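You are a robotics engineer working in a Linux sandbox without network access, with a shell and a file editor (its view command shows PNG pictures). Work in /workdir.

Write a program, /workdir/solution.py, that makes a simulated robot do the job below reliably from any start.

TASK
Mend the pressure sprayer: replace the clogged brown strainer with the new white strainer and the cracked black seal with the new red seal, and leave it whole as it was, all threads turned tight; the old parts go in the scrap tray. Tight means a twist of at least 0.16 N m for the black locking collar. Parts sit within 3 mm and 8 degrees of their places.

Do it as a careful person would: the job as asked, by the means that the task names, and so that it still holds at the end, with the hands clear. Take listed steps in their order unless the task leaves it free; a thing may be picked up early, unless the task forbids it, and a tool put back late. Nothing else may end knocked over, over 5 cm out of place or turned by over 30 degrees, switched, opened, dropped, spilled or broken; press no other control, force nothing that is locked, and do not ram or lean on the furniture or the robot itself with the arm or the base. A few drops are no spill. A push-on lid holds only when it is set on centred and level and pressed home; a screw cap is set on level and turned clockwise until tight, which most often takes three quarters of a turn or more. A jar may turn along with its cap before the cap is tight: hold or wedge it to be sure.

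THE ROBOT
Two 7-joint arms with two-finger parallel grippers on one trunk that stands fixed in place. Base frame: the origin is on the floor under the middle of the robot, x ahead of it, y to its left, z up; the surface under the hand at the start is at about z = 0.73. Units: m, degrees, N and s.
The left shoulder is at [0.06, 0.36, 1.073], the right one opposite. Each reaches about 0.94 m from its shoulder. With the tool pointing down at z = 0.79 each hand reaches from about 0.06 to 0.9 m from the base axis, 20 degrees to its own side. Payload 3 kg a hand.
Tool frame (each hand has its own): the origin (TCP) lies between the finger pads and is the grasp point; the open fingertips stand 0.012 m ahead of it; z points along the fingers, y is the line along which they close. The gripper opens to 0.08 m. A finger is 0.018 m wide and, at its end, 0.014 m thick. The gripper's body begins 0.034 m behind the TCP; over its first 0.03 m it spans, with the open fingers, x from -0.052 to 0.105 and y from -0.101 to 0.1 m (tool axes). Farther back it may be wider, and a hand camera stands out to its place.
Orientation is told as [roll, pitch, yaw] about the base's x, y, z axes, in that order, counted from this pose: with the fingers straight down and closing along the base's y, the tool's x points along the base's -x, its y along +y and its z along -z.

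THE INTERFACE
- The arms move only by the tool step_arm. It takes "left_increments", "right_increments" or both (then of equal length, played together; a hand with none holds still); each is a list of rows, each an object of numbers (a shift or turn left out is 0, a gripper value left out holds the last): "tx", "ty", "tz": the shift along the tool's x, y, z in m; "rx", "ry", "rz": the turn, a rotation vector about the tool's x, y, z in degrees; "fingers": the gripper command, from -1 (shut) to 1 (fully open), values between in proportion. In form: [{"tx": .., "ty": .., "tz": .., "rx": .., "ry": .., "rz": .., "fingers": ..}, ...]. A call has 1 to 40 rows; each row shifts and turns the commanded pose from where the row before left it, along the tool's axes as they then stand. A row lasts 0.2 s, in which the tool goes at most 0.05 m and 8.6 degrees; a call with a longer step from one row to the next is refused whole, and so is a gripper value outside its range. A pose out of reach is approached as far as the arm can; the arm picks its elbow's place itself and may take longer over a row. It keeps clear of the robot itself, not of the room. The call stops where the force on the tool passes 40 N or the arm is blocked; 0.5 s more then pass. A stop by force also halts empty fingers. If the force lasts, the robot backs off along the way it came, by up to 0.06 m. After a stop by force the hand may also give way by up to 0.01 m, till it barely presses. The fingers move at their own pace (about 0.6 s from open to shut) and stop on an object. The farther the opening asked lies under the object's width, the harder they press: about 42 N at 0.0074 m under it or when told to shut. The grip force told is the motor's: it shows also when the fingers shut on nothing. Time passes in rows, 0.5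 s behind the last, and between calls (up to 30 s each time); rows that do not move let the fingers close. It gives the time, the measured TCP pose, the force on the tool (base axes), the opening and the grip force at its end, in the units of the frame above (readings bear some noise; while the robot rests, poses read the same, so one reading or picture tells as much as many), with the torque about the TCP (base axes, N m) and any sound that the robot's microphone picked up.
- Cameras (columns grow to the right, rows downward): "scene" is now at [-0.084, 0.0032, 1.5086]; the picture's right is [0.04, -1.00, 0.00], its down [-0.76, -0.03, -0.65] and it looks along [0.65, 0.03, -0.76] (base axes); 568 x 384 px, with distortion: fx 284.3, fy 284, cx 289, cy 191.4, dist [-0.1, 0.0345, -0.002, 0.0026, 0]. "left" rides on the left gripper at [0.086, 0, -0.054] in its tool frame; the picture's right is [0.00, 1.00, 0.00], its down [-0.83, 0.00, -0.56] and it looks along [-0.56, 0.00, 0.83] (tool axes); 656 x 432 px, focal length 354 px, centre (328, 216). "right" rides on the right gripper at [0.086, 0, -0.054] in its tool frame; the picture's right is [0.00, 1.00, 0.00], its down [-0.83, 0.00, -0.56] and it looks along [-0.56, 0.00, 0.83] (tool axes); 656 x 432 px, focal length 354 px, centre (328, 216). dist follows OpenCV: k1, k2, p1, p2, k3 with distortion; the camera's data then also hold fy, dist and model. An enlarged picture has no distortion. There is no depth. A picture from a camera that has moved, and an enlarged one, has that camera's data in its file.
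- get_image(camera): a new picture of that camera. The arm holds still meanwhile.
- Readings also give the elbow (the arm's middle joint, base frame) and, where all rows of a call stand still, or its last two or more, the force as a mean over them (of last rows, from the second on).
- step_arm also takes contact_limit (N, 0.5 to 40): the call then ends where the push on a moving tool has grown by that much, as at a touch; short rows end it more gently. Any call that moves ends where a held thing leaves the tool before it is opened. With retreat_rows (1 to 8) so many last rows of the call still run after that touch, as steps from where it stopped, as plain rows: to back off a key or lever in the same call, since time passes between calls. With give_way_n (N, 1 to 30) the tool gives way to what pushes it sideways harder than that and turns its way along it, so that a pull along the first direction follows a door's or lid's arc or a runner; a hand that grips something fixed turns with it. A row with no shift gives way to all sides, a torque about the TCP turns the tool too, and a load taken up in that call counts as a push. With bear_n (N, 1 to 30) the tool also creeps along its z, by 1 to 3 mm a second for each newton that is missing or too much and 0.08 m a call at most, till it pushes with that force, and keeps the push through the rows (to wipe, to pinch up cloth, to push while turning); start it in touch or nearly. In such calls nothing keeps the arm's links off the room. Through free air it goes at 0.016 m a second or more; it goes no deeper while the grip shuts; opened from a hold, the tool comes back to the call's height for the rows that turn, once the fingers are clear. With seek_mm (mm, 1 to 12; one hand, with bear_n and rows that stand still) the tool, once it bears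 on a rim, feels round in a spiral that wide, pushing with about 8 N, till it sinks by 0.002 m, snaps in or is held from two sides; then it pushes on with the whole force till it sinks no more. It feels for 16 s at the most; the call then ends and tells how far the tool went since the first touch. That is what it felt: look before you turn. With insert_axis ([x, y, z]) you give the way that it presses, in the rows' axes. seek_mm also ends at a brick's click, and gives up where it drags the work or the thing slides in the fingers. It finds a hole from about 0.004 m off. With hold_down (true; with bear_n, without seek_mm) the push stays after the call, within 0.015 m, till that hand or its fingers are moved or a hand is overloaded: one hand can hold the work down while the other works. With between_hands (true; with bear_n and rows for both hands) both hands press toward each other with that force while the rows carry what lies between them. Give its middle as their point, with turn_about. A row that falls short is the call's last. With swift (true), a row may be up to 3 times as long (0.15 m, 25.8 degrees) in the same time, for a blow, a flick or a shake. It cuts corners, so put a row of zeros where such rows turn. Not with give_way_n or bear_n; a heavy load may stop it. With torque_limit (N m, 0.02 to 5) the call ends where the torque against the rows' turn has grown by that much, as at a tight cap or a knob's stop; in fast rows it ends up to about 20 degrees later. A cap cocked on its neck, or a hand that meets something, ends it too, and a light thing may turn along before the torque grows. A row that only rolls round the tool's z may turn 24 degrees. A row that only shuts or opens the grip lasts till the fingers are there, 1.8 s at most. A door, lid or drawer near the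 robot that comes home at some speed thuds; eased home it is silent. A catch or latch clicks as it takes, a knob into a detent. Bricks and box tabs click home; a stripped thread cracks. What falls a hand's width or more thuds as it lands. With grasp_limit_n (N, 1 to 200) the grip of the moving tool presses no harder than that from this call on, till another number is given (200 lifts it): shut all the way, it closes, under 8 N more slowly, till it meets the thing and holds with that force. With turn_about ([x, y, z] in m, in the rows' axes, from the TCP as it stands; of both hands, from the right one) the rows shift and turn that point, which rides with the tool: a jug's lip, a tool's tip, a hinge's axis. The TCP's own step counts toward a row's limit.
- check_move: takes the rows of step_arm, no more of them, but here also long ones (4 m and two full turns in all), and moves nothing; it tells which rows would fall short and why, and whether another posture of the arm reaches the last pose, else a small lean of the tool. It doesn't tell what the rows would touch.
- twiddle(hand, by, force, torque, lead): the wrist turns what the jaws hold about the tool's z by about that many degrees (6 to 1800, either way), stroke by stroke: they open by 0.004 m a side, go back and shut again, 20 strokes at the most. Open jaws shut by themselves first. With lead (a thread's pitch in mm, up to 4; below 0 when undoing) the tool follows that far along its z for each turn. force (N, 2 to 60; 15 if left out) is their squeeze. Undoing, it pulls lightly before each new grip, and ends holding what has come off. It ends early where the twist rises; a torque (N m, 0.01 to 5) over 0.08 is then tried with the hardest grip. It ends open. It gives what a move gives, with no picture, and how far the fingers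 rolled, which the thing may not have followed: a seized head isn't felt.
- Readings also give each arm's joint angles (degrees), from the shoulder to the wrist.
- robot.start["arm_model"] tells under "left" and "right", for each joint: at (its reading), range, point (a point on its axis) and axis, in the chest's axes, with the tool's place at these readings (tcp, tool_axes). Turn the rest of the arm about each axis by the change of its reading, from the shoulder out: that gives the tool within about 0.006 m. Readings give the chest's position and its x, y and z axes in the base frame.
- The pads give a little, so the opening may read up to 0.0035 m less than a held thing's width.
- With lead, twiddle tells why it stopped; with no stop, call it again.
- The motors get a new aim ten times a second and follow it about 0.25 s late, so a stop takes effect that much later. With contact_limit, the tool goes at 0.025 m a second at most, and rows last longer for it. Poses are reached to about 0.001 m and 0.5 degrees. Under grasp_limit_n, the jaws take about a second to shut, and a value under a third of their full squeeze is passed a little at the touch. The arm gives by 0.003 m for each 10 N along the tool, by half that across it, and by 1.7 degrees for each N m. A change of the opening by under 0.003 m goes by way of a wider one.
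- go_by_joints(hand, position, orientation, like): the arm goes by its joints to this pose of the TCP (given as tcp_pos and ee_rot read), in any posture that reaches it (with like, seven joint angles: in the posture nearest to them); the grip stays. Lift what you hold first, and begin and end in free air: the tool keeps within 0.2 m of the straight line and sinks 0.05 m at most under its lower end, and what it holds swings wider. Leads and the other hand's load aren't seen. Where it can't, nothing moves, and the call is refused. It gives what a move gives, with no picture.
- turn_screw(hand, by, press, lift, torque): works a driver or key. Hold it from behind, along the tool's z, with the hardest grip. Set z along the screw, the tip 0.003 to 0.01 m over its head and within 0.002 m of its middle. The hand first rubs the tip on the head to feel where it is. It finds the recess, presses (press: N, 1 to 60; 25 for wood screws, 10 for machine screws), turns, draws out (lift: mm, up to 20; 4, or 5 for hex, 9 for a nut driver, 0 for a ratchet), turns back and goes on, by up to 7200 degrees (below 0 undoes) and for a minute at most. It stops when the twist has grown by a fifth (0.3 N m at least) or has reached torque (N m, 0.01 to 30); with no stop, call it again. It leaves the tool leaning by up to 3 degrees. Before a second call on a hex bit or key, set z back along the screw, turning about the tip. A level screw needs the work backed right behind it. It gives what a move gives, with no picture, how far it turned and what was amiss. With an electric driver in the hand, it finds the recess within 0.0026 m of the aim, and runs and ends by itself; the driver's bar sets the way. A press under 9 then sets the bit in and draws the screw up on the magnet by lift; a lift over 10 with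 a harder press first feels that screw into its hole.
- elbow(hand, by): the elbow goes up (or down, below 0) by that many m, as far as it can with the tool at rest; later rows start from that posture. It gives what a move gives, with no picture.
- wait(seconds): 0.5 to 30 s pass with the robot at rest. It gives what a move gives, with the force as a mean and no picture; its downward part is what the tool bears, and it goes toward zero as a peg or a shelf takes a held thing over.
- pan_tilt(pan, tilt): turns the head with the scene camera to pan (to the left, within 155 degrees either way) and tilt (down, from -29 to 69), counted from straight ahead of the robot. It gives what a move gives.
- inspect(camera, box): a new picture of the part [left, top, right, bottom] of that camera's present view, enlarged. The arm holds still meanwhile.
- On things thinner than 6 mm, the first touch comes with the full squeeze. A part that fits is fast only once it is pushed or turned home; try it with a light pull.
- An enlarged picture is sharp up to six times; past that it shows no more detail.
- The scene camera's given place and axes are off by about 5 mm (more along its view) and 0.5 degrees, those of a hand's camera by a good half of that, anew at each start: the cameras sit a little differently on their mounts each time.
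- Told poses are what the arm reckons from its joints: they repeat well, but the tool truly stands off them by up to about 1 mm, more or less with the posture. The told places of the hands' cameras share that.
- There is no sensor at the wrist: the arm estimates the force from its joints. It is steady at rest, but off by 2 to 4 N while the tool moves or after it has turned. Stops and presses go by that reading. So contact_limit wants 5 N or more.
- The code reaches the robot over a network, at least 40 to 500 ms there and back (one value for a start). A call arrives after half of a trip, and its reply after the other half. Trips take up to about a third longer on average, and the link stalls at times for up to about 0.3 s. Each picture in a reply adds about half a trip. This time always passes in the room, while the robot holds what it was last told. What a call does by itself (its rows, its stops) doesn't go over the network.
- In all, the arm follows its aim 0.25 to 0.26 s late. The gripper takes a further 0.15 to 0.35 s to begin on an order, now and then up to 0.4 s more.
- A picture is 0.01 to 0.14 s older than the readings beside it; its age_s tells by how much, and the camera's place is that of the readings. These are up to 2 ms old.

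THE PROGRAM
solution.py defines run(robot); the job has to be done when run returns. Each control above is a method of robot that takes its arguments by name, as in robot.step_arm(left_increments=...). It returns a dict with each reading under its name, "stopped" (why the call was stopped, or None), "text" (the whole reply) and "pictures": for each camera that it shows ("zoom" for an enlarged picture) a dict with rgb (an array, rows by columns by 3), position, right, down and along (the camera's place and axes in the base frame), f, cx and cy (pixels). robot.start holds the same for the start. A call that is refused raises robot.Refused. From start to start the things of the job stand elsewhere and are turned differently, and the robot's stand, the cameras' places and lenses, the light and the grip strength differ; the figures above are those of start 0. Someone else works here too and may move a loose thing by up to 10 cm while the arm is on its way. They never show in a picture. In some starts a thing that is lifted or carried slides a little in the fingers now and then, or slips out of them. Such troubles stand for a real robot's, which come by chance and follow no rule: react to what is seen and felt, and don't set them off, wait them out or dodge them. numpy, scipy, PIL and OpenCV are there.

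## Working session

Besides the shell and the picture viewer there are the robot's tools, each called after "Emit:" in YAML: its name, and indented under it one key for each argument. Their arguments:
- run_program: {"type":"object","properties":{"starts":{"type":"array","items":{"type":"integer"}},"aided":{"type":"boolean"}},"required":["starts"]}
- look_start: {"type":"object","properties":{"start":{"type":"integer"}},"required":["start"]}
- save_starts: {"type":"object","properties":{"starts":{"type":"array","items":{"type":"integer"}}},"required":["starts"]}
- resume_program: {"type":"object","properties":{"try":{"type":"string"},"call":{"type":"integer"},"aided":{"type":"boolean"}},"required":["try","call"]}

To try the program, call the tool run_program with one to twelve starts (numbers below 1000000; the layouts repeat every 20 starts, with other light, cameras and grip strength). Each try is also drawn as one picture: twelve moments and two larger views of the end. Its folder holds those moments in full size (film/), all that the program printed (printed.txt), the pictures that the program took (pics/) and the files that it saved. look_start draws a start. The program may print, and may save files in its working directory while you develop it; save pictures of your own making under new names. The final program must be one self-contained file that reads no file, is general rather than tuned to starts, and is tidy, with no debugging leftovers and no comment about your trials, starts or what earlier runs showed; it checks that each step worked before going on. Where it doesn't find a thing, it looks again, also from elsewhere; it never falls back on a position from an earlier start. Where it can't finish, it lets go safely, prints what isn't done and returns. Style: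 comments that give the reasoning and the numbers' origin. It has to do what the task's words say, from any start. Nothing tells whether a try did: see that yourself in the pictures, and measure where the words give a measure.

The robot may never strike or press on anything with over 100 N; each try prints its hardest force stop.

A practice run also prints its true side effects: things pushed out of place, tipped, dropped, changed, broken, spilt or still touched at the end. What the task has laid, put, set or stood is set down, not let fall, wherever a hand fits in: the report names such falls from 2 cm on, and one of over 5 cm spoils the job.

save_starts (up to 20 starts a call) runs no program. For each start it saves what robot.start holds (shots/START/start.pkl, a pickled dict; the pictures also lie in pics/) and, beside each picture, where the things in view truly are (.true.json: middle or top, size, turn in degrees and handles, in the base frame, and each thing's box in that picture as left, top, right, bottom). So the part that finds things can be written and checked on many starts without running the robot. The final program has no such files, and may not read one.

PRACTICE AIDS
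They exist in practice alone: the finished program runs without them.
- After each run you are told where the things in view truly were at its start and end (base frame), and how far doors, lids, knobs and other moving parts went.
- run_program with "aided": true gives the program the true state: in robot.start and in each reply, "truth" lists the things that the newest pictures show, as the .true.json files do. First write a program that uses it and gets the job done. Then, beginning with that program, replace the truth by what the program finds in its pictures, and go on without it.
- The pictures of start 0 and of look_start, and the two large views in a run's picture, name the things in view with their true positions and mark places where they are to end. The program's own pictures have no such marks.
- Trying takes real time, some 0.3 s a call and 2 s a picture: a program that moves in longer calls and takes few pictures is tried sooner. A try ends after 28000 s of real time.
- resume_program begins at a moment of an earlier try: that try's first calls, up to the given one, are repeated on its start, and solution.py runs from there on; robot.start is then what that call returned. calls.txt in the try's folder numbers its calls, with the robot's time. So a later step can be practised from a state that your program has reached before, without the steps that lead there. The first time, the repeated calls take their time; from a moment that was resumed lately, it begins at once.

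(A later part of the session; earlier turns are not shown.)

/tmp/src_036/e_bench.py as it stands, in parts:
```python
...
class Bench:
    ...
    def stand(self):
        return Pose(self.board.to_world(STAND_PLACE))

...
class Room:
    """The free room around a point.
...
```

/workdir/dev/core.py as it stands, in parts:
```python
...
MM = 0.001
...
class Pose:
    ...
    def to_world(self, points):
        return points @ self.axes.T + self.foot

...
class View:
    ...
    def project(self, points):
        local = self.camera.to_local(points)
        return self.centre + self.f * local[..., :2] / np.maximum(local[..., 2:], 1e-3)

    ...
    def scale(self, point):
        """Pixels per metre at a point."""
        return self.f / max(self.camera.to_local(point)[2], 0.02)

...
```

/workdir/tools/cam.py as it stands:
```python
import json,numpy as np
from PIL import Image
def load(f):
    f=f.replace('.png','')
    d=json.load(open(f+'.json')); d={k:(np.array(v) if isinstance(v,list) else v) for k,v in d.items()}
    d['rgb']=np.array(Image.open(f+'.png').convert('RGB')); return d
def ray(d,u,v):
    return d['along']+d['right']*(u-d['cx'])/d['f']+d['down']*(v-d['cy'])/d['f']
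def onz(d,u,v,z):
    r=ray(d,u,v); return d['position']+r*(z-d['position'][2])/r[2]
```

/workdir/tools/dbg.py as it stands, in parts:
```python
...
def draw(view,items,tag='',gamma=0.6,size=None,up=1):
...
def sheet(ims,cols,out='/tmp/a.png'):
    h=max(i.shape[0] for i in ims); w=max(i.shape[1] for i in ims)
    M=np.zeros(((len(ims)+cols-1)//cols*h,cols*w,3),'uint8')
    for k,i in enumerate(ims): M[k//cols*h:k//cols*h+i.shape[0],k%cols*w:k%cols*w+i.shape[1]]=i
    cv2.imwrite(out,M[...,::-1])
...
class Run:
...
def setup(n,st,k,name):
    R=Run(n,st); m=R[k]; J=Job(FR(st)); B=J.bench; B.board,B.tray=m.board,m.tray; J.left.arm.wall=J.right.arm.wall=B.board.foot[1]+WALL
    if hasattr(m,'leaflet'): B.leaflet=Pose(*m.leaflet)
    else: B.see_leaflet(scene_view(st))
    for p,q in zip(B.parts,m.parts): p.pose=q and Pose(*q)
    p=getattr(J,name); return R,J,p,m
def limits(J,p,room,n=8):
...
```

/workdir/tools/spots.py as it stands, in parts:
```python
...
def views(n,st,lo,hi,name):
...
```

```bash
cd /workdir && cat tools/dbg.py | head -90; grep -n "Setback" runs/037_start141/log.txt | cut -c1-160
```

```text
import sys; sys.path.insert(0,'/workdir/dev'); sys.path.insert(0,'/workdir/tools')
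from core import *
import pickle,json,glob,time
from cam import load
np.set_printoptions(precision=2,suppress=True,linewidth=170)
def draw(view,items,tag='',gamma=0.6,size=None,up=1):
    im=(255*(view.rgb/255)**gamma).astype('uint8').copy()
    if up!=1: im=cv2.resize(im,None,fx=up,fy=up,interpolation=cv2.INTER_CUBIC)
    for k,it in enumerate(items):
        for p in view.outline(*it)[1]:
            cv2.circle(im,tuple(np.int32(((p+.5)*up-.5)*16)),16,[(0,255,0),(255,0,255),(0,255,255),(255,255,0)][k%4],-1,cv2.LINE_AA,4)
    if size: im=cv2.resize(im,size,interpolation=cv2.INTER_AREA)
    cv2.putText(im,tag,(4,14),0,0.45,(255,255,0))
    return im
def sheet(ims,cols,out='/tmp/a.png'):
    h=max(i.shape[0] for i in ims); w=max(i.shape[1] for i in ims)
    M=np.zeros(((len(ims)+cols-1)//cols*h,cols*w,3),'uint8')
    for k,i in enumerate(ims): M[k//cols*h:k//cols*h+i.shape[0],k%cols*w:k%cols*w+i.shape[1]]=i
    cv2.imwrite(out,M[...,::-1])
def ringres(shape,obs,reach=1*MM):
    """per outline corner / side: dr,dz (mm) that the pictures ask for. obs=[(view,pose,others)]"""
    acc={}
    for view,pose,others in obs:
        P,px,n=view.outline(shape,pose,others)
        if not len(P): continue
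        m,c=view.nearest_edges(px,n,reach*view.scale(P[0]))
        L=pose.to_local(P); r=np.hypot(L[:,0],L[:,1]); out=unit(L*[1,1,0])@pose.axes.T
        J=np.einsum('ni,nij->nj',n,view.slopes(P))/view.scale(P[0]); m=m/view.scale(P[0])/MM
        for i in range(len(P)):
            d=np.hypot(*(shape.outline-[r[i],L[i,2]]).T); k=d.argmin()
            key=('ring',int(k),*np.round(shape.outline[k]/MM,1).tolist()) if d[k]<1e-6 else ('side',0,float(round(r[i]/MM,1)),0)
            acc.setdefault(key,[]).append((J[i]@out[i],J[i]@pose.up,m[i],c[i]))
    for key in sorted(acc):
        a=np.array(acc[key]); x=np.zeros(2)
        for it in range(8):
            e=a[:,2]-a[:,:2]@x; w=a[:,3]/(1+(e/0.25)**2)**2
            x=np.linalg.solve(a[:,:2].T@(a[:,:2]*w[:,None])+np.eye(2)*.3,a[:,:2].T@(w*a[:,2]))
        print(key,'n',len(a),'dr,dz',x,'found %.2f'%np.mean((a[:,3]>.4)&(abs(e)<.3)))
def truth(s):
    T={}
    for f in glob.glob(f'/workdir/shots/{s%20}/pics/*.true.json'):
        d=json.load(open(f))
        for v in d.values():
            if isinstance(v,list):
                for t in v:
                    if isinstance(t,dict): T[t['name']]=t
    return T
import core
class Run:
    def __init__(s,n,st):
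        s.d='/workdir/runs/%03d_start%d'%(n,st); s.R=pickle.load(open(s.d+'/rec.pkl','rb'))
        s.pics=sorted((f[:-4] for f in glob.glob(s.d+'/pics/*.png') if '/000_' not in f),key=lambda f:int(f.split('/')[-1].split('_')[0]))
    def view(s,v): return View(load(s.pics[v['seq']]),Pose(*v['cam']),[(Pose(*a),b,c) for a,b,c in v['blinds']],v['green'])
    def __getitem__(s,k):
        r=dict(s.R[k]); r['views']=[s.view(v) for v in r.get('views',[])]
        if 'shape' in r: r['shape']=getattr(core,r['shape']); r['others']=[(getattr(core,a),Pose(*p)) for a,p in r['others']]
        for k in ('pose','guess','first','board','tray'):
            if r.get(k) is not None: r[k]=Pose(*r[k])
        return type('R',(),r)
    def show(s,ks,cols=3,size=(420,277)):
        sheet([draw(v,[(r.shape,r.pose,r.others)] if hasattr(r,'shape') else [],'r%d'%k,size=size) for k in ks for r in [s[k]] for v in (r.views if r.who=='room' else r.views[-1:])],cols)
def roomimg(tops,corner,pts=None,up=4):
    im=cv2.applyColorMap(np.uint8(np.clip(np.float32(tops),0,.26)/.26*255),cv2.COLORMAP_TURBO)[...,::-1]; im=np.ascontiguousarray(cv2.resize(im,None,fx=up,fy=up,interpolation=0))
    if pts is not None:
        for p in ((pts-corner)[:,:2]/.005+.5)*up: cv2.circle(im,(int(p[1]),int(p[0])),0,(255,255,255),-1)
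    return np.ascontiguousarray(im[::-1,::-1])
class FR:
    Refused=Exception
    def __init__(s,n): s.start=pickle.load(open(f'/workdir/shots/{n%20}/start.pkl','rb'))
def scene_view(s):
    p=dict(FR(s).start['pictures']['scene'])
    K=np.array([[p.get('fx',p['f']),0,p['cx']-.5],[0,p.get('fy',p['f']),p['cy']-.5],[0,0,1]]); K2=K.copy(); K2[1,1]=K2[0,0]
    p['rgb']=cv2.undistort(p['rgb'],K,np.array(p['dist']),None,K2); return View(p)
def setup(n,st,k,name):
    R=Run(n,st); m=R[k]; J=Job(FR(st)); B=J.bench; B.board,B.tray=m.board,m.tray; J.left.arm.wall=J.right.arm.wall=B.board.foot[1]+WALL
    if hasattr(m,'leaflet'): B.leaflet=Pose(*m.leaflet)
    else: B.see_leaflet(scene_view(st))
    for p,q in zip(B.parts,m.parts): p.pose=q and Pose(*q)
    p=getattr(J,name); return R,J,p,m
def limits(J,p,room,n=8):
    N=J.bench.board.foot; out=[]
    for c,pose,pts,rad,w in J.grasps(p):
        P=pose.to_world(pts); d=ndimage.map_coordinates(room.distance,((P-room.corner)/room.CELL).T,order=1,mode='nearest')
        out.append((d.min(),c,pose,pts[d.argmin()],P[d.argmin()],w))
    for d,c,pose,a,b,w in best_first(out)[:n]:
        def why(h):
            q=h.posture(pose) if J.may_take(h,pose) else None
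            return 'x' if q is None else 'f%.0f%s'%((room.clearance(h.arm.forearm(q))-Arm.RADIUS)/MM,'+' if J.reaches(h,pose,room) else '-')
        print('%.1f cost %.1f'%(d/MM,c/MM),J.left.angles(pose).round(),'pt',(a/MM).round(),'world',((b-N)/MM).round(),[why(h) for h in (J.left,J.right)],J.way_out(room,p,pose,w))
```

```bash
cd /workdir && ./py - <<'EOF'
import sys; sys.path.insert(0,'tools')
from dbg import *
R=Run(37,141)
rooms=[k for k,r in enumerate(R.R) if r['who']=='room']
print(rooms)
for k in rooms:
    r=R.R[k]; p=r['parts'][1]
    print(k, len(r['views']), None if p is None else (np.round((p[0]-r['board'][0])/MM), np.round(p[1][:,2],2)))
EOF
```

```text
[18, 42, 63, 64, 80, 81, 91, 106, 130, 158, 182, 206, 663, 664, 680, 681, 698, 699, 729, 730]
18 3 (array([  0.,  -0., 182.]), array([0., 0., 1.]))
42 3 None
63 9 (array([ 83., 134.,  24.]), array([-0.99, -0.11, -0.01]))
64 9 (array([ 83., 134.,  24.]), array([-0.99, -0.11, -0.01]))
80 9 (array([ 83., 135.,  23.]), array([-0.99, -0.1 , -0.  ]))
81 9 (array([ 83., 135.,  23.]), array([-0.99, -0.1 , -0.  ]))
91 3 (array([ 83., 135.,  23.]), array([-0.99, -0.1 , -0.  ]))
106 3 (array([ 83., 135.,  23.]), array([-0.99, -0.1 , -0.  ]))
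130 3 (array([ 83., 135.,  23.]), array([-0.99, -0.1 , -0.  ]))
158 9 (array([ 83., 135.,  23.]), array([-0.99, -0.1 , -0.  ]))
182 3 (array([ 83., 135.,  23.]), array([-0.99, -0.1 , -0.  ]))
206 3 (array([ 83., 135.,  23.]), array([-0.99, -0.1 , -0.  ]))
663 9 (array([ 84., 134.,  23.]), array([-0.99, -0.11, -0.  ]))
664 9 (array([ 84., 134.,  23.]), array([-0.99, -0.11, -0.  ]))
680 9 (array([ 84., 134.,  23.]), array([-0.99, -0.1 , -0.01]))
681 9 (array([ 84., 134.,  23.]), array([-0.99, -0.1 , -0.01]))
698 9 (array([ 84., 134.,  23.]), array([-0.99, -0.11, -0.  ]))
699 9 (array([ 84., 134.,  23.]), array([-0.99, -0.11, -0.  ]))
729 9 (array([ 83., 134.,  23.]), array([-0.99, -0.11,  0.  ]))
730 9 (array([ 83., 134.,  23.]), array([-0.99, -0.11,  0.  ]))
```

```bash
cd /workdir && ./py - <<'EOF'
import sys; sys.path.insert(0,'tools')
from dbg import *
R,J,p,m=setup(37,141,664,'old_seal')
c=p.pose.to_world(p.shape.middle)
room=Room(J.bench,m.views,c,p)
print('stand',(J.bench.stand.foot-J.bench.board.foot)/MM, 'leaflet', (J.bench.leaflet.foot-J.bench.board.foot)/MM)
limits(J,p,room,10)
ims=[]
for v in m.views[:9]:
    u=v.project(c[None])[0].astype(int); s=int(v.scale(c)*0.09)
    im=draw(v,[(p.shape,p.pose,[])])
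    im=cv2.copyMakeBorder(im,s,s,s,s,0)[u[1]:u[1]+2*s,u[0]:u[0]+2*s]
    ims.append(cv2.resize(im,(300,300),interpolation=cv2.INTER_CUBIC))
sheet(ims,3)
EOF
cat src/e_bench.py
```

```text
stand [ 74.99 175.    -0.  ] leaflet [-244.92 -175.   -746.31]
1.3 cost 23.5 [   4.   -4. -134.] pt [ 10. -40.  12.] world [ 54. 169.  15.] ['f27+', 'f-25-'] [0.   0.   0.04]
1.0 cost 28.0 [  18.    4. -135.] pt [ 10. -40.   0.] world [ 54. 166.  41.] ['f2-', 'f-44-'] [0.   0.   0.04]
0.7 cost 23.0 [   0.   -0. -134.] pt [ 11. -40.  -6.] world [ 54. 169.  32.] ['f10+', 'f-8-'] None
-0.4 cost 23.5 [  -3.    3. -134.] pt [ 11. -40. -15.] world [ 56. 170.  40.] ['f1-', 'f10+'] None
-0.6 cost 27.0 [  14.    7. -134.] pt [ 11. -40.  -6.] world [ 56. 166.  45.] ['f-6-', 'f-30-'] [0.   0.   0.08]
-0.7 cost 27.9 [ -17.   -4. -135.] pt [ 10. -40.  12.] world [ 56. 164.   6.] ['f26+', 'x'] [-0.03  0.03  0.02]
-1.1 cost 27.0 [ -14.   -7. -135.] pt [ 10. -40.  12.] world [ 56. 165.   6.] ['f7-', 'f27+'] None
-1.2 cost 28.8 [ -21.   -0. -136.] pt [ 11. -40.  -6.] world [ 56. 170.  22.] ['f45+', 'x'] [-0.03  0.03  0.02]
-1.4 cost 26.2 [ -10.  -11. -134.] pt [ 10. -40.  12.] world [ 57. 166.   6.] ['f-9-', 'f15+'] None
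-1.4 cost 26.2 [  11.   11. -134.] pt [ 11. -40.  -6.] world [ 57. 166.  44.] ['f-10-', 'f-13-'] [0.   0.   0.08]
# ---------------------------------------------------------------------------- the work place

class Bench:
    """What is known of the work place: the board with the tank, the tray and the parts."""

    def __init__(self, board, parts):
        self.board, self.parts = board, parts
        self.tray = self.leaflet = None     # the leaflet's pose is kept in the board's axes

    @property
    def neck(self):
        """The middle of the neck's rim."""
        return Pose(self.board.at(NECK_HEIGHT))

    @property
    def stand(self):
        return Pose(self.board.to_world(STAND_PLACE))

    def seat(self, part):
        return self.neck.shifted(UP * part.seat)

    def stack(self):
        """The parts on the tank, from below."""
        return [p for p in self.parts if p.pose and apart(p.pose.foot, self.neck.foot) < 15 * MM]

    def on_board(self, points, margin=0.0):
        local, (low, high) = self.board.to_local(points)[..., :2], BOARD_CORNERS[::2, :2] * MM
        return np.all((local > low + margin) & (local < high - margin), axis=-1)

    def in_tray(self, points, margin=0.0):
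        if not self.tray:
            return np.zeros(points.shape[:-1], bool)
        return np.all(np.abs(self.tray.to_local(points)[..., :2]) < TRAY_BOXES[0, 1, :2] - margin, axis=-1)

    def in_wall(self, points):
        """Where the tray's wall leaves no room for a part's middle. From above, the wall looks like a seal on edge."""
        return self.in_tray(points, -5 * MM) & ~self.in_tray(points, 10 * MM)

    def floor(self, points):
        """The height of the table, the board, its boss (with 3 mm to spare) or the tray's floor under points."""
        on_boss = np.linalg.norm((self.board.to_local(points) - BOSS)[..., :2], axis=-1) < BOSS_RADIUS + 3 * MM
        return (self.board.foot[2] - BOARD_THICKNESS * ~self.on_board(points)
                + BOSS[2] * on_boss + TRAY_BOXES[0, 1, 2] * self.in_tray(points))

    def roofed(self, points):
        """Whether any of the points would meet the handle or the wand on its way straight up."""
        return box_distance(OVERHANGS * [(1, 1, 0), (1, 1, 1)], self.board.to_local(points)) < 5 * MM

    def detour(self, start, end):
        """The places by which a way to or from the neck keeps off the handle and the wand."""
        if apart(start, self.neck.foot) > apart(end, self.neck.foot):
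            return self.detour(end, start)[::-1]
        x, y, _ = self.board.to_local(end)
        if apart(start, self.neck.foot) > 0.03 or abs(y) < 0.05:
            return []
        return list(self.board.to_world(DETOUR[:2 if x < DETOUR[1, 0] else 1] * [1, np.sign(y), 1]))

    def solids(self, without=None):
        """The things that may hide a part."""
        parts = [(p.shape, p.pose) for p in self.parts if p.pose and p is not without]
        return [(TANK, self.neck), (STAND, self.stand)] + parts

    def green_in(self, view):
        """The board's colour in a view: that of the greener places where the board should be."""
        points = self.board.to_world(lattice((0.13, 0.3, 0), 0.01))
        points = points[view.sees(points, self.solids())]
        if len(points) < 300:
            return view.green
        colours = sample(view.smooth, view.project(points))
        greenness = colours[:, 1] / (colours[:, 0] + 1)
        return np.median(colours[greenness > np.percentile(greenness, 60)], axis=0)

    def see_tray(self, view):
        """Look for the tray near where it was, or all over the board: a rim with no bare floor inside it."""
        tile, bare, found = 0.08, view.bare(), []
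        shifts = lattice((tile / 2, tile / 2, 0), 3 * MM)
        inside = lattice((0.081, 0.051, 0), 0.01) + TRAY.middle
        if self.tray:
            guesses = [self.tray.turned(spin(UP, a), self.tray.foot) for a in (-5, 0, 5)]
        else:
            places = self.board.to_world(lattice((0.17, 0.33, 0), tile))
            guesses = [Pose(place, spin(UP, a)) for place in places[view.sees(places)] for a in range(0, 180, 5)]
        for guess in guesses:
            scores = match([view], TRAY, guess, shifts, 2.5 * MM)
            scores -= sample(bare, view.shifted(guess.to_world(inside), shifts)).mean(axis=1)
            found.append((scores.max(), guess.shifted(shifts[scores.argmax()])))
        self.tray = None
        poses = [pose.turned(spin(UP, a), pose.foot) for score, pose in best_first(found)[:3] if score > 0
                 for a in range(-3, 4)]
        if poses:
            _, pose = best_match([view], TRAY, poses, lattice((4 * MM, 4 * MM, 0), MM), MM)
            fit = Fit([view], TRAY, pose, (5 * MM, 5 * MM, 0.5 * MM), (0, 0, 5), self.solids(), grade=0.6 * MM)
            if fit.share * fit.count > 0.55 * len(TRAY.lines[0]):       # over half of the whole rim
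                self.tray = fit.pose
        return self.tray is not None

    def see_leaflet(self, view):
        """Find about where the leaflet stands behind the board."""
        tile = 0.08
        places = self.board.to_world(lattice((0.1, 0.25, 0), tile) + [0.25, 0, -BOARD_THICKNESS])
        guesses = [Pose(place, spin(UP, a)) for place in places for a in range(-36, 37, 2)]
        _, pose = best_match([view], LEAFLET, guesses, lattice((tile / 2, tile / 2, 0), 5 * MM), 5 * MM, self.solids())
        self.leaflet = self.board.inverse() @ pose

    def leaflet_face(self, views):
        """Points all over the leaflet, just where the views show it; none if they don't."""
        guess = self.board @ self.leaflet
        guesses = [guess.turned(spin(UP, a), guess.foot) for a in range(-6, 7)]
        _, pose = best_match(views, LEAFLET, guesses, lattice((0.03, 0.03, 0), 3 * MM), 3 * MM, self.solids())
        fit = Fit(views, LEAFLET, pose, (5 * MM, 5 * MM, 0.5 * MM), (0, 0, 2), self.solids(), reach=4 * MM, grade=MM)
        return fit.pose.to_world(LEAFLET_FACE) if fit.share > SURE else np.empty((0, 3))

    def spot(self, view, part, attitudes):
        """Where a view may show a part at rest, as (score, pose).

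        Tile by tile, each attitude is tried at the places where the part's colour shows. Bare floor
        around a find raises its score, which sets real parts apart from those printed on the leaflet.
        """
        shape, tile, found = part.shape, 0.06, []
        mask, bare = view.mask(part.colour), view.bare()
        shifts = lattice((tile / 2, tile / 2, 0), 3 * MM)
        around = np.array([spin(UP, a) @ X for a in range(0, 360, 15)]) * (shape.height / 2 + shape.radius)
        poses = [Pose(-axes @ shape.middle, axes) for axes in attitudes]
        poses = [pose.shifted(-UP * shape.lowest(pose)) for pose in poses]
        tints = np.array([pose.to_world(part.tint[::len(part.tint) // 12]) for pose in poses])
        centres = self.board.foot + lattice((0.37, 0.61, 0), tile)
        centres[:, 2] = self.floor(centres)
        centres = np.vstack([centres, self.board.to_world(PERCHES)])
        for centre in centres[view.sees(centres)]:
            shown = sample(mask, view.shifted(centre + tints.reshape(-1, 3), shifts))
            shares = shown.reshape(len(shifts), *tints.shape[:2]).mean(axis=2).T * ~self.in_wall(centre + shifts)
            tried = [best_match([view], shape, [pose.shifted(centre)], shifts[fits], 2 * MM, weights=share[fits])
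                     for pose, share, fits in zip(poses, shares, shares > 0.5) if fits.any()]
            for score, pose in best_first(tried)[:2]:
                if score > 0.2:
                    pose = Fit([view], shape, pose, 3 * MM, 5, reach=4 * MM).pose
                    score = match([view], shape, pose, np.zeros((1, 3)), MM)[0]
                    score *= min(1.0, tint_share([view], part, pose) / 0.6)
                    beside = pose.to_world(shape.middle) + around
                    score *= 0.6 + 0.4 * np.maximum(sample(bare, view.project(beside)), self.in_tray(beside)).mean()
                    found.append((score, pose))
        return best_first(found)

    def see_loose(self, views, part):
        """Note where several views agree that a loose part is, with more than half of its edges."""
        others = self.solids(part)
        guesses = (pose for attitudes in (part.attitudes[:2], part.attitudes[2:]) for view in views[:3]
                   for _, pose in self.spot(view, part, attitudes)[:2])
        for guess in itertools.chain([part.pose] if part.pose else [], guesses):
            _, guess = best_match(views, part.shape, [guess], lattice([6 * MM] * 3, 2 * MM), 1.5 * MM, others)
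            fit = Fit(views, part.shape, guess, 3 * MM, 5, others, reach=3 * MM, grade=0.5 * MM)
            if min(fit.score, fit.share) > 0.55:
                part.pose = fit.pose
                return


class Room:
    """The free room around a point.

    A ray that ends on bare board or table has met nothing, and above it all is taken to be free.
    What no ray has cleared counts as filled, so solid things need not be known to be avoided.
    """

    CELL = 5 * MM
    REACH = 0.3                 # a leaning hand with its wrist

    def __init__(self, bench, views, centre, without=None):
        cells = centre + lattice((self.REACH + MM, self.REACH + MM, 0), self.CELL)
        size = (round(np.sqrt(len(cells))),) * 2
        cells[:, 2] = bench.board.foot[2]
        self.corner = cells[0]
        # Short of the board the table ends, so no ray can clear that side; only the robot is there.
        tops = np.where(bench.board.to_local(cells)[:, 0] < BOARD_CORNERS[0, 0] * MM, 0, TALLEST)
        for view in views:
            bare = view.bare()
            for level in np.arange(0, TALLEST, 2 * self.CELL):
                unknown = np.flatnonzero(tops > level)
                points = cells[unknown] + UP * level
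                tops[unknown[view.sees(points) & (sample(bare, view.project(points)) > 0.5)]] = level
        # Known things enter with their true heights; the slivers left around them are no things.
        known = [bench.board.to_world(box_points(FIXTURES, 4 * MM)), bench.leaflet_face(views)]
        known += [bench.tray.to_world(box_points(TRAY_BOXES, 4 * MM))] if bench.tray else []
        known += [pose.to_world(shape.skin(spacing=3 * MM)) for shape, pose in bench.solids(without)]
        heights = self.relief(np.vstack(known), size)
        overhangs = bench.board.to_world(box_points(OVERHANGS, 4 * MM))
        known += [overhangs] + [pose.to_world(shape.skin(spacing=3 * MM)) for shape, pose in bench.solids()]
        covered = ndimage.binary_dilation(ndimage.binary_fill_holes(self.relief(np.vstack(known), size) > -1))
        tops = ndimage.grey_opening(np.where(covered, 0, tops.reshape(size)), 2)
        self.tops = np.maximum(tops, heights)
        filled = np.arange(0, TALLEST + 0.1, self.CELL) < self.tops[..., None] + self.CELL / 2
        filled &= self.tops[..., None] > self.CELL      # the floor itself is minded by its exact height
        index = np.round((overhangs - self.corner) / self.CELL).astype(int)
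        filled[tuple(index[np.all((index >= 0) & (index < filled.shape), axis=1)].T)] = True
        filled = ndimage.binary_fill_holes(filled)
        outside, inside = (ndimage.distance_transform_edt(mask) - 0.5 * mask for mask in (~filled, filled))
        self.distance = (outside - inside) * self.CELL

    def relief(self, points, size):
        """The highest of the points in each cell, or -1."""
        index = np.round((points - self.corner)[:, :2] / self.CELL).astype(int)
        inside = np.all((index >= 0) & (index < size), axis=1)
        heights = np.full(size, -1.0)
        np.maximum.at(heights, tuple(index[inside].T), points[inside, 2] - self.corner[2])
        return heights

    def clearance(self, points):
        """The least distance from the points to anything that stands on the floor."""
        cells = (points - self.corner).T / self.CELL
        return ndimage.map_coordinates(self.distance, cells, order=1, mode="nearest").min()
```

View /tmp/a.png

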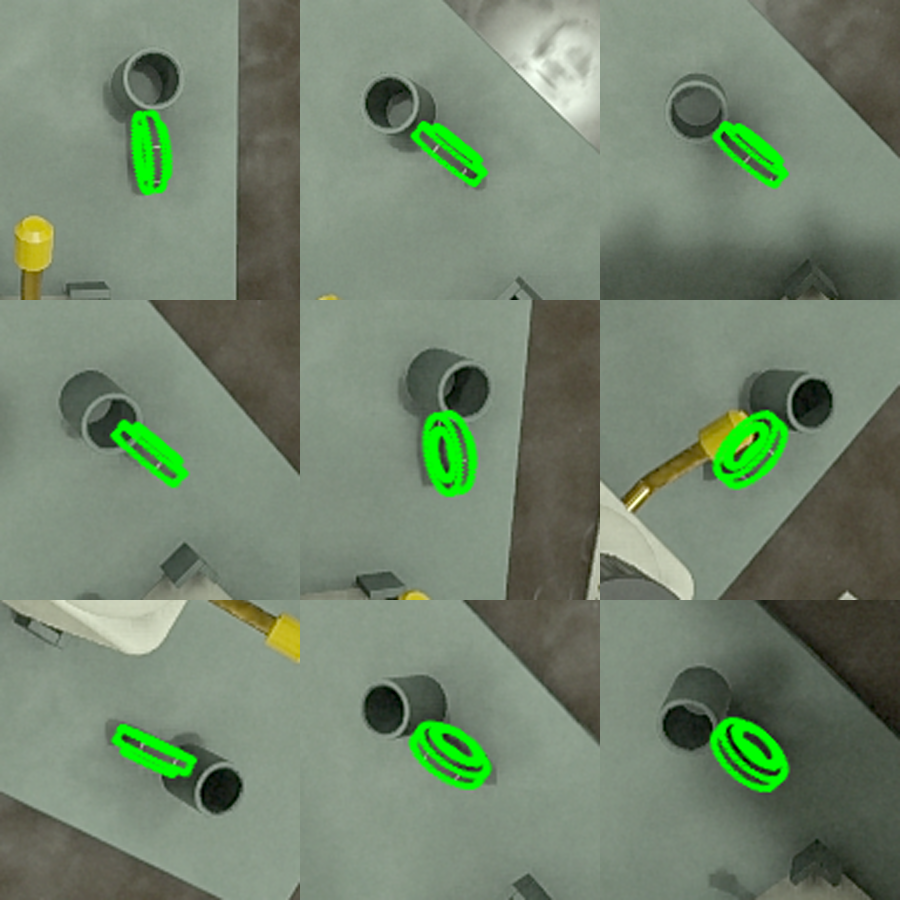

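```bash
cd /workdir && cat src/d_hands.py
```

```text
# ---------------------------------------------------------------------------- the robot

FINGERS_DOWN = np.diag([-1.0, 1.0, -1.0])
FINGERTIP = 12 * MM             # ahead of the TCP
PAD = 9 * MM                    # half a side of the square pads, which end at the fingertips
PALM = 34 * MM                  # behind the TCP
WIDE_OPEN = 80 * MM
PLAY = 9 * MM                   # of each open finger beside a part: three times the error of a look from afar
LEAST_PLAY = 4 * MM             # in tight places
WHOLE = 10.0                    # a picture's size that asks for the camera's whole view

# Boxes in the tool's axes: a finger, which slants outward from its pad; then body, camera, its plug and wrist.
FINGER = np.array([[(-9.5, 0, -6), (9.5, 14, 12)], [(-11, 0, -15), (11, 21, -6)], [(-11, 0, -34), (11, 25, -15)]]) * MM
BODY = np.array([[(-23, -102, -60), (23, 102, -34)], [(-32, -102, -110), (32, 102, -60)],
                 [(23, -15, -100), (106, 15, -40)], [(-52, -22, -98), (-23, 22, -52)],
                 [(-48, -48, -260), (48, 48, -110)]]) * MM


class Trouble(Exception):
    """A step cannot be finished."""


class Mishap(Exception):
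    """A try at a step went wrong, and another may work."""


def tool_axes(yaw):
    return spin(UP, yaw) @ FINGERS_DOWN


def turnings(pose):
    """A pose turned all round its own axis, in steps of 15 degrees."""
    return [Pose(pose.foot, pose.axes @ spin(UP, turn)) for turn in range(0, 360, 15)]


def grip_at(height, lean):
    """The tool's pose in a part's axes, with the pads' middle at a height; at lean 0 it comes from the top."""
    axes = spin(Y, lean) @ FINGERS_DOWN
    return Pose(UP * height - axes[:, 2] * (FINGERTIP - PAD), axes)


def top_grip(tips, lean):
    """The same, given by the height that the pads' lowest corner reaches."""
    return grip_at(tips + PAD * (np.cos(np.radians(lean)) + abs(np.sin(np.radians(lean)))), lean)


def gripped(tool, pose):
    """A part's pose in the tool's axes once the closing fingers have squared and centred it."""
    grip = tool.inverse() @ pose
    between = grip.at(-grip.foot @ grip.up)
    return grip.turned(swing(grip.up, grip.up * (X + UP)), between).shifted(-between * Y)


def opening(radius, play=PLAY):
    """The opening that leaves so much play on each side of a part."""
    return min(2 * (radius + play), WIDE_OPEN)


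def finger_boxes(width):
    """The fingers as boxes in the tool's axes."""
    finger = FINGER + Y * width / 2
    return np.vstack([finger, np.sort(finger * [1, -1, 1], axis=1)])


def hand_boxes(width):
    return np.vstack([finger_boxes(width), BODY])


@functools.lru_cache(maxsize=None)
def hand_points(width):
    return np.vstack([box_points(finger_boxes(width), 7 * MM), box_points(BODY, 15 * MM)])


def enlarge(robot, name, whole, point, size):
    """A picture `size` m high around a point of a camera's whole view; enlarged ones have no distortion."""
    limits = np.array(whole.rgb.shape[1::-1], float)
    half = np.clip(size * whole.scale(point) / limits[1], 1 / 6, 1) * limits / 2    # sharp up to six times
    middle = np.clip(whole.project(point), half, limits - half)
    box = [round(float(v)) for v in np.r_[middle - half, middle + half]]
    return robot.inspect(camera=name, box=box)["pictures"]["zoom"]


class Head:
    """The scene camera. It is off by some 15 mm at the table, so it only tells the hands where to look."""

    def __init__(self, robot):
        self.robot = robot
        self.whole = View(robot.start["pictures"]["scene"])
        self.green = USUAL_GREEN

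    def turn(self, pan, tilt):
        self.robot.pan_tilt(pan=pan, tilt=tilt)
        self.whole = View(self.robot.get_image(camera="scene")["pictures"]["scene"])

    def look(self, point, size):
        return View(enlarge(self.robot, "scene", self.whole, point, size), green=self.green)


class Arm:
    """An arm's joints, by the robot's own model.

    Left to itself the arm lets its elbow wander from move to move, as far as the wall. So for each
    long move the posture is worked out here, with the elbow straight up (the third joint at 0).
    """

    RADIUS = 52 * MM            # of the forearm
    LEAST_GAP = 28 * MM         # between elbow and wall: twice what the elbow strays from the way worked out here

    def __init__(self, start, name, tool):
        model = start["arm_model"][name]
        chest = Pose(start["chest position"], np.transpose(start["chest axes"]))
        self.first_joints, self.first_tool = np.array(model["at"]), tool
        self.points, self.axes = chest.to_world(np.array(model["point"])), model["axis"] @ chest.axes.T
        self.stops = np.transpose(model["range"]) + [[2], [-2]]
        self.bounds = self.stops + [[4], [-4]]          # of the postures that are asked for
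        self.bounds[0, 1] = -62             # with the upper arm farther back, any swing throws the elbow wide
        self.bounds[0, 3] = 40              # off the stretched elbow, where short moves need wide swings
        # Toward the wrist the forearm bends to the robot's middle, along the sixth joint's axis.
        inward = -self.axes[5] * np.sign(self.axes[5, 1] * self.points[0, 1])
        bend = np.array([(0, 0), (40, 0), (80, 0), (70, 60), (50, 120), (0, 180)]) * MM
        self.balls = self.points[5] + bend @ [inward, unit(self.points[3] - self.points[5])]
        self.wall = -np.inf                 # its y, once the board is found

    def links(self, joints):
        """How the chest and each link stand against the start."""
        turns = Rotation.from_rotvec(self.axes * (joints - self.first_joints)[:, None], degrees=True).as_matrix()
        links = [Pose(np.zeros(3))]
        for turn, point in zip(turns, self.points):
            links.append(links[-1] @ Pose(point - turn @ point, turn))
        return links

    def forearm(self, joints):
        """The middles of the balls that make up the forearm's front half."""
        return self.links(joints)[5].to_world(self.balls)

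    def wall_gap(self, links):
        """The room between the wall and the elbow, which is 0.11 m in radius."""
        return links[3].to_world(self.points[3])[1] - self.wall - 0.11

    def posture(self, pose, guess):
        """The joint angles for a tool pose with the elbow 40 mm off the wall, or None."""
        def misses(joints):         # 5 mm count as a degree, which is what it makes over a hand's length
            links = self.links(joints)
            tool = links[-1] @ self.first_tool
            return np.r_[(tool.foot - pose.foot) / (5 * MM), rotvec(tool.axes @ pose.axes.T),
                         min(self.wall_gap(links) - 0.04, 0) / (5 * MM), 0.05 * joints[2]]

        guess = np.clip(guess, *self.bounds)
        joints = guess + least_squares(lambda change: misses(guess + change), np.zeros(7), x_scale=15,
                                       bounds=self.bounds - guess, method="dogbox", max_nfev=20).x
        return joints if np.abs(misses(joints)[:-1]).max() < 0.3 and abs(joints[2]) < 35 else None

    def follow(self, joints, poses):
        """The joints after going through close-set poses, or None if the arm would be thrown about or near the wall.

        On a straight way the arm turns its joints as little as it can; for one at its stop, the elbow swings.
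        """
        for pose in poses:
            links = self.links(joints)
            tool = links[-1] @ self.first_tool
            axes = np.array([link.axes @ axis for link, axis in zip(links, self.axes)])
            levers = tool.foot - [link.to_world(point) for link, point in zip(links, self.points)]
            rates = np.c_[np.radians(np.cross(axes, levers)), axes].T
            miss = np.r_[pose.foot - tool.foot, rotvec(pose.axes @ tool.axes.T)]
            wanted = joints + np.linalg.pinv(rates) @ miss
            free = wanted == np.clip(wanted, *self.stops)
            step = np.linalg.pinv(rates * free) @ miss
            joints = joints + step
            if free.sum() < 6 or np.abs(step).max() > 20 or self.wall_gap(self.links(joints)) < self.LEAST_GAP:
                return None
        return joints


class Hand:
    """One arm with its gripper and camera.

    `aim` is the commanded pose and `pose` the measured one; `part` is what it holds, and `grip`
    that part's pose in the tool's axes. `offset` makes up for this arm's error of reckoning.
    """

    def __init__(self, robot, name):
        self.robot, self.name = robot, name
        self.side = 1 if name == "left" else -1
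        self.offset = np.zeros(3)
        self.part = self.grip = None
        self.read(robot.start)
        self.aim, self.held_width = self.pose, 0.0
        self.barred = []                    # places that the wrist could not be brought to
        self.arm = Arm(robot.start, name, self.pose)
        self.shoulder = self.arm.points[1]
        self.lens = robot.start["pictures"][name]
        self.mount = self.pose.inverse() @ camera_of(self.lens)
        self.green = USUAL_GREEN
        # Out of the other arm's way and of the scene camera's sight of the board.
        self.home = Pose(self.shoulder + [0.27, 0.01 * self.side, 0.09], tool_axes(-60 * self.side))

    def read(self, reply):
        turn = Rotation.from_euler("xyz", reply[self.name + "_ee_rot"], degrees=True).as_matrix()
        self.pose = Pose(reply[self.name + "_tcp_pos"] + self.offset, turn @ FINGERS_DOWN)
        self.width, self.joints = reply[self.name + "_gripper_width"], np.array(reply[self.name + "_joint angles"])
        self.stopped = reply["stopped"] or ""
        return reply

    def bearing(self, point):
        """The yaw at which the camera is on the shoulder's side of a point."""
        reach = point - self.shoulder
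        return np.degrees(np.arctan2(reach[1], reach[0]))

    def easy_yaw(self, point):
        """The yaw at which the last joint (-209 to 119 degrees, mirrored on the left) is mid-range."""
        return self.bearing(point) - 45 * self.side

    def angles(self, pose):
        """A pose's tilt and yaw, counted so that no way between two poses crosses the last joint's stop."""
        tilt = swing(-UP, pose.up)
        easy = self.easy_yaw(pose.foot)
        yaw = rotvec(tilt.T @ pose.axes @ FINGERS_DOWN)[2]
        return np.r_[rotvec(tilt)[:2], (yaw - easy + 180) % 360 - 180 + easy]

    def between(self, start, goal, share):
        """The pose at a share of the straight way from one pose to another."""
        *tilt, yaw = (1 - share) * self.angles(start) + share * self.angles(goal)
        tilt = Rotation.from_rotvec([*tilt, 0], degrees=True).as_matrix()
        return Pose((1 - share) * start.foot + share * goal.foot, tilt @ tool_axes(yaw))

    def twist(self, pose):
        """About how far the last joint is from mid-range at a pose."""
        return abs(self.angles(pose)[2] - self.easy_yaw(pose.foot))

    def roll_to(self, pose):
        return abs(self.angles(pose)[2] - self.angles(self.aim)[2])

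    def wrist(self, pose):
        """The wrist's middle: by the arm's model 0.207 m behind the TCP and 0.088 m to the shoulder's side."""
        behind = pose.at(-0.207)
        inward = self.shoulder - behind
        return behind + 0.088 * unit(inward - pose.up * (inward @ pose.up))

    def may_reach(self, pose):
        """A quick guess whether the hand can come down to a pose.

        Upper arm and forearm span 0.21 to 0.72 m, and the last joint has 164 degrees each way.
        """
        span = self.wrist(pose) - self.shoulder
        least = at_height(span, max(span[2], 0))        # on its way down the wrist passes the shoulder
        return np.linalg.norm(least) > 0.24 and np.linalg.norm(span) < 0.705 and self.twist(pose) < 145

    def posture(self, pose):
        """The joints for a pose, sought from those of a hand that points down; the left arm's are mirrored."""
        bearing, yaw = -self.side * self.bearing(pose.foot), -self.side * self.angles(pose)[2]
        return self.arm.posture(pose, [bearing, 0, 0, 110, 0, 70, bearing - yaw])

    def follow(self, joints, poses):
        """The joints after going straight from pose to pose, or None."""
        return self.arm.follow(joints, (self.between(start, goal, share)
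                                        for start, goal in zip(poses, poses[1:]) for share in np.linspace(0, 1, 25)))

    def fly(self, goal):
        """Go through free air. Where the elbow would swing to the wall, the hand goes by way of a place farther out."""
        joints = self.posture(goal)
        path = [] if joints is None else np.linspace(self.joints, joints, 9)
        if any(self.arm.wall_gap(self.arm.links(joints)) < Arm.LEAST_GAP for joints in path):
            outward = unit(at_height(self.aim.foot + goal.foot - 2 * self.shoulder, 0))
            place = at_height(self.shoulder + 0.55 * outward, self.home.foot[2])
            self.move_joints(Pose(place, tool_axes(self.easy_yaw(place))))
        self.move_joints(goal)

    def move_joints(self, goal):
        """Go by the joints, into the posture with the elbow up; straight, if that is refused."""
        joints = self.posture(goal)
        if joints is None:
            raise Mishap(f"the {self.name} arm does not reach that far")
        orientation = Rotation.from_matrix(goal.axes @ FINGERS_DOWN).as_euler("xyz", degrees=True)
        try:
            self.read(self.robot.go_by_joints(hand=self.name, position=(goal.foot - self.offset).tolist(),
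                                              orientation=orientation.tolist(), like=joints.tolist()))
            arrived = not self.stopped
            self.aim = goal if arrived else self.pose
            self.mind_part()
        except self.robot.Refused:
            arrived = self.move(goal)
        if not arrived:
            self.barred.append(self.wrist(goal))
            raise Mishap(f"the {self.name} arm was held up on its way")

    def rows(self, poses, pace, turn=8.4, roll=20):
        """The rows from the aim through the poses, each of `pace` m and `turn` (rolling: `roll`) degrees at most.

        The robot takes up to 0.05 m and 8.6 degrees in a row, or 24 degrees of a mere roll.
        """
        rows, last = [], self.aim
        for goal in poses:
            start, way, change = last, goal.foot - last.foot, self.angles(goal) - self.angles(last)
            only_rolls = np.allclose(np.r_[change[:2], np.cross(way, goal.up)], 0) and np.linalg.norm(way) < PITCH
            turned = np.linalg.norm(change[:2]) + abs(change[2])
            count = int(np.ceil(max(np.linalg.norm(way) / pace, turned / (roll if only_rolls else turn)) - 1e-6))
            for share in np.arange(1, count + 1) / max(count, 1):
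                pose = self.between(start, goal, share)
                step = last.inverse() @ pose
                numbers = np.round(np.r_[step.foot, rotvec(step.axes)], 7).tolist()
                rows.append(dict(zip(("tx", "ty", "tz", "rx", "ry", "rz"), numbers)))
                last = pose
        return rows

    def play(self, rows, **options):
        """Run rows; False if they were stopped or fell short."""
        for first in range(0, len(rows), 40):
            increments = {self.name + "_increments": rows[first:first + 40]}
            try:
                reply = self.read(self.robot.step_arm(**increments, **options))
            except self.robot.Refused as refusal:
                raise Mishap(f"a move of the {self.name} hand was refused") from refusal
            if self.stopped or "out of reach" in reply["text"]:
                return False
        return True

    def move(self, *poses, pace=0.045, roll=20, **options):
        """Go straight from pose to pose; False if the hand did not get there."""
        start = self.aim
        arrived = self.play(self.rows(poses, pace, roll=roll), **options)
        self.aim = poses[-1] if arrived else self.pose
        if not arrived and "blocked" in self.stopped:
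            self.barred.append(self.wrist(poses[-1]))
        if not arrived and "row's line" in self.stopped:        # a touch leaves the aim on its line
            way = unit(poses[-1].foot - start.foot)
            self.aim = start.shifted(way * (way @ (self.pose.foot - start.foot)))
        self.mind_part()
        return arrived

    def go(self, *poses, **options):
        """A move that has to arrive."""
        if not self.move(*poses, **options):
            raise Mishap(f"the {self.name} hand was held up on its way")

    def feel(self, way, limit=8, slow=6 * MM):
        """Shift until a touch; gives the length left over. The last `slow` m go at 10 mm a second.

        The limit in N is about twice the error of the force reading on the move.
        """
        goal = self.aim.shifted(way)
        length = np.linalg.norm(way)
        if length <= slow or self.move(goal.shifted(-unit(way) * slow), pace=5 * MM, contact_limit=limit):
            self.move(goal, pace=2 * MM, contact_limit=limit)
        return unit(way) @ (goal.foot - self.pose.foot)

    def rest(self, seconds=0.5):
        """Let the arm settle. Counting the next move from where it truly is takes out the servos' lag."""
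        self.read(self.robot.wait(seconds=seconds))
        self.aim = self.pose
        self.mind_part()

    def mind_part(self):
        """Notice a slip: the robot tells of it, or the fingers have closed by more than a flange's step of 9 mm.

        They then open, as they may have closed on something else.
        """
        if self.part and ("left the tool" in self.stopped or self.width < self.held_width - 12 * MM):
            part, self.part = self.part, None
            part.lost_at = self.pose.foot
            self.open(self.held_width + 6 * MM)
            raise Mishap(f"the {part.name} slipped out of the fingers")

    def open(self, width=WIDE_OPEN):
        self.play([{"fingers": 2 * min(float(width) / WIDE_OPEN, 1.0) - 1}])

    def shut(self, radius, squeeze=25):
        """Close the fingers; False unless they stop at that radius (the pads give up to 3.5 mm).

        The squeeze in N spares the thin plastic, and still holds against the push of a touch.
        """
        self.play([{"fingers": -1}], grasp_limit_n=squeeze)
        return -4 * MM < self.width - 2 * radius < 3 * MM

    def hold(self, part, pose):
        """Note that the fingers hold a part, which is at that pose now."""
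        self.part, self.grip, self.held_width = part, gripped(self.pose, pose), self.width
        part.pose, part.taken = None, True

    def release(self, play=7 * MM):
        """Let go of the part where it is."""
        self.part.pose, self.part = self.pose @ self.grip, None
        self.open(self.width + 2 * play)

    def resting(self, axes, spot):
        """The tool's pose nearest to `axes` in which the held part would rest on a spot."""
        shape, up = self.part.shape, axes @ self.grip.up
        axes = swing(up, max(self.part.rests, key=lambda rest: rest @ up)) @ axes
        held = Pose(np.zeros(3), axes) @ self.grip
        lowest = min(shape.lowest(held), lowest_corner(hand_boxes(self.width), axes))
        return Pose(spot - at_height(held.to_world(shape.middle), lowest), axes)

    def look(self, point, size):
        """An enlarged view around a point. The camera is placed by the tool's pose and the calibrated mount."""
        self.rest()
        camera = self.pose @ self.mount
        fingers = [(self.pose, low - MM, high + MM) for low, high in finger_boxes(self.width)]
        return View(enlarge(self.robot, self.name, View(self.lens, camera), point, size), camera, fingers, self.green)

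    def check_grip(self, view, others=()):
        """Measure the held part anew: it may have slid down, or pivoted between the pads."""
        shape, held = self.part.shape, self.pose @ self.grip
        poses = [held.turned(spin(self.pose.axes[:, 1], a), self.pose.foot) for a in range(-15, 16, 3)]
        shifts = lattice((8 * MM, 0, 8 * MM), MM) @ self.pose.axes.T - 5 * MM * self.pose.up * self.pose.up[2]
        _, held = best_match([view], shape, poses, shifts, 0.7 * MM, others)
        fit = Fit([view], shape, held, (2 * MM, 0.5 * MM, 2 * MM), 3, others, axes=self.pose.axes)
        if fit.share > FOUND:
            self.grip = self.pose.inverse() @ fit.pose
```

```bash
cd /workdir && cat src/b_shapes.py
```

```text
# ---------------------------------------------------------------------------- the things
# Shapes as measured on enlarged pictures, with the 46 mm of the flanges for a scale.

NECK = Turned([(0, -20), (23, -20), (23, 0), (20.5, 0), (19.5, -1.5), (19.5, -19), (0, -19)], faint=(1, 5))
TANK = Turned([(0, -176), (44, -176), (44, -30), (23, -20), (23, 0), (19.5, 0), (19.5, -170), (0, -170)])
STRAINER = Turned([(0, 0), (16.7, 0), (18.5, 1.6), (18.5, 75), (23, 75), (23, 85), (17.5, 85), (16.5, 84),
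                   (16.5, 2), (0, 2)], faint=(3, 8))
SEAL = Turned([(14, 0), (16, 0), (16, 4), (23, 4), (23, 12), (15, 12), (14, 11)], faint=(2,))
PUMP_TOP = [(13.6, 99), (5, 99), (5, 106), (14, 106), (15.5, 107.4), (15.5, 123), (12.6, 126), (0, 126)]
PUMP = Turned([(0, 0), (11.5, 0), (13.5, 2), (13.5, 78), (23, 78), (23, 81), (13.6, 81)] + PUMP_TOP,
              faint=(3, 6, 8, 9, 10))
COLLAR = Turned([(24.5, 0), (28.4, 0), (28.4, 37.2), (16.6, 37.2), (16.6, 32), (24.5, 32)], faint=(4, 5))
# The tight collar with the pump that stands out of it.
HEAD = Turned([(0, 0), (28.4, 0), (28.4, 37.2), (16.6, 37.2), (16.6, 32), (13.6, 32)]
              + [(r, z - 49.1) for r, z in PUMP_TOP], faint=(4, 5, 7, 8, 9))
HEAD_SEAT = -10.9 * MM          # its foot against the neck's rim
PITCH = 4 * MM                  # of the collar's thread
THREAD = 10 * MM                # its length: two and a half turns

# The repair board, counted from the point of its top under the tank's axis.
NECK_HEIGHT = 176 * MM
BOARD_THICKNESS = 8 * MM
BOARD_CORNERS = np.array([(-160, -310, 0), (140, -310, 0), (140, 310, 0), (-160, 310, 0)])
BOARD = Frame(list(zip(BOARD_CORNERS, np.roll(BOARD_CORNERS, 1, axis=0))), 10 * MM)
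STAND = Turned([(0, 0), (18, 0), (18, 45), (15, 45), (15, 1), (0, 1)], faint=(4,))      # the tube for the pump
STAND_PLACE = np.array([75, 175, 0]) * MM
BOSS, BOSS_RADIUS = np.array([75, -255, 4]) * MM, 13 * MM       # the top of a low disc that centres a spare seal
# Boxes (low and high corner): the tank, a low ring and the tank's corner stops; then its handle and wand.
FIXTURES = np.array([[(-46, -46, 0), (46, 46, 140)], [(53, -197, 0), (97, -153, 16)]]
                    + [[(x, y, 0), (x + 24, y + 24, 22)] for x in (-54, 30) for y in (-54, 30)]) * MM
OVERHANGS = np.array([[(-10, -93, 42), (10, -46, 146)], [(-8, 46, 108), (8, 108, 156)]]) * MM
# A ring that fell on those would end where no hand fits, so rings are carried round the tank's back, by these places.
DETOUR = np.array([(105, 0, 0), (55, 125, 0)]) * MM
# A fallen part may come to lie on the handle, the wand or the neck.
PERCHES = np.array([(0, -60, 140), (0, 60, 140), (0, 0, 186)]) * MM
WALL = -0.69                    # the room's wall, to the right of the table
TALLEST = 0.26                  # over the board: the leaflet's top; nothing on the table is higher

# The leaflet, an A3 card that leans back by 27 degrees, from the middle of its lower edge.
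LEAFLET_CORNERS = np.array([(0, -210, 0), (0, 210, 0), (135, 210, 265), (135, -210, 265)])
LEAFLET = Frame(list(zip(LEAFLET_CORNERS, np.roll(LEAFLET_CORNERS, 1, axis=0))), 10 * MM)
LEAFLET_EDGES = np.linspace(LEAFLET_CORNERS[[0, 3]], LEAFLET_CORNERS[[1, 2]], 120, axis=1)      # lower and upper
LEAFLET_FACE = np.linspace(*LEAFLET_EDGES, 60).reshape(-1, 3) * MM

# The scrap tray, from the middle of its underside: the straight parts of its rim, its floor and walls.
TRAY = Frame([[(-72, s * y, 30), (72, s * y, 30)] for s in (-1, 1) for y in (57, 60)]
             + [[(s * x, -47, 30), (s * x, 47, 30)] for s in (-1, 1) for x in (82, 85)], 4 * MM)
TRAY_BOXES = np.array([[(-85, -60, 0), (85, 60, 4)], [(-85, -60, 0), (85, -55, 30)], [(-85, 55, 0), (85, 60, 30)],
                       [(-85, -60, 0), (-80, 60, 30)], [(80, -60, 0), (85, 60, 30)]]) * MM

# Colours as ranges of log(red / green), log(green / blue) and log(brightness), each less the
# board's own value in the same camera; that takes out the light and the camera's cast.
COLOURS = {"board": ((-0.05, 0.05), (-0.08, 0.1), (-1.6, 0.4)),
           "table": ((0.18, 0.36), (0.0, 0.24), (-2.5, -0.5)),
           "red": ((0.55, 3), (-0.2, 0.6), (-2.5, 1)),
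           "yellow": ((0.0, 0.55), (0.55, 4), (-2.5, 1)),
           "yellow in glare": ((0.0, 0.55), (0.28, 4), (-2.5, 1)),
           "brown": ((0.3, 0.6), (0.27, 0.7), (-2.5, 0.4)),
           "glossy black": ((0.03, 0.2), (-0.15, 0.2), (-3, 0.4)),
           "dull black": ((0.03, 0.22), (-0.15, 0.2), (-3, -0.2)),
           "white": ((0.04, 0.2), (-0.2, 0.12), (-0.6, 1.5))}


class Part:
    """A loose part of the sprayer. Lengths are given in mm, heights from the part's foot.

    `tinted`: the height from which up it shows its colour. `tilts`: at which it may lie or lean.
    `seat`: its foot's height over the neck's rim when it is in place.
    `rim`: the radius at which it is held from the top; the fingertips then reach down to `deep`,
    or to `shallow` where it sits on a part as wide as itself.
    """

    def __init__(self, name, colour, shape, tinted, tilts, seat, rim, deep, shallow):
        self.name, self.colour, self.shape = name, colour, shape
        self.seat, self.rim, self.deep, self.shallow = seat * MM, rim * MM, deep * MM, shallow * MM
        # Its straight stretches that are long enough to be held, as (low, high, radius).
        self.bands = [(z, z + dz, r) for (r, z), (_, dz) in zip(shape.outline, shape.steps) if dz > 7.5 * MM]
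        self.skin, self.tint = shape.skin(), shape.skin(low=tinted * MM)
        self.attitudes = [np.eye(3), spin(X, 180)]
        self.attitudes += [spin(UP, a) @ spin(X, tilt) for tilt in tilts for a in range(0, 360, 10 * len(tilts))]
        self.rests = [axes[:, 2] for axes in self.attitudes if not 0.2 < abs(axes[2, 2]) < 0.99]
        self.see_through = colour == "white"        # the floor shows through the clean strainer's mesh
        self.pose = None                    # where it was last seen at rest
        self.lost_at = None                 # where it slipped out of the fingers
        self.taken = False                  # whether a hand has had it
        self.brought = False                # whether a hand has set out to fit it


def strainer(name, colour):
    return Part(name, colour, STRAINER, 75, [86.5], -75, 23, 72, 77)


def seal(name, colour):
    return Part(name, colour, SEAL, 0, [45, 90, 135], 6, 23, 2, 6)


def pump():
    return Part("pump", "yellow in glare", PUMP, 107, [83], -60, 15.5, 102, 102)


def collar():
    return Part("collar", "glossy black", COLLAR, 0, [35, 90], -10.9, 28.4, 23.5, 23.5)


def box_points(boxes, spacing):
    """Points spread over the faces of boxes."""
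    points = []
    for low, high in boxes:
        lines = [np.linspace(a, b, int((b - a) / spacing) + 2) for a, b in zip(low, high)]
        grid = np.stack(np.meshgrid(*lines), axis=-1).reshape(-1, 3)
        points.append(grid[((grid == low) | (grid == high)).any(axis=1)])
    return np.vstack(points)


def lowest_corner(boxes, axes):
    """The height of the lowest corner of boxes that are given in the axes."""
    return np.minimum(boxes[:, 0] * axes[2], boxes[:, 1] * axes[2]).sum(axis=1).min()


def box_distance(boxes, points):
    """The least distance between boxes and points."""
    outside = np.maximum(np.maximum(boxes[:, None, 0] - points, points - boxes[:, None, 1]), 0)
    return np.linalg.norm(outside, axis=2).min()
```

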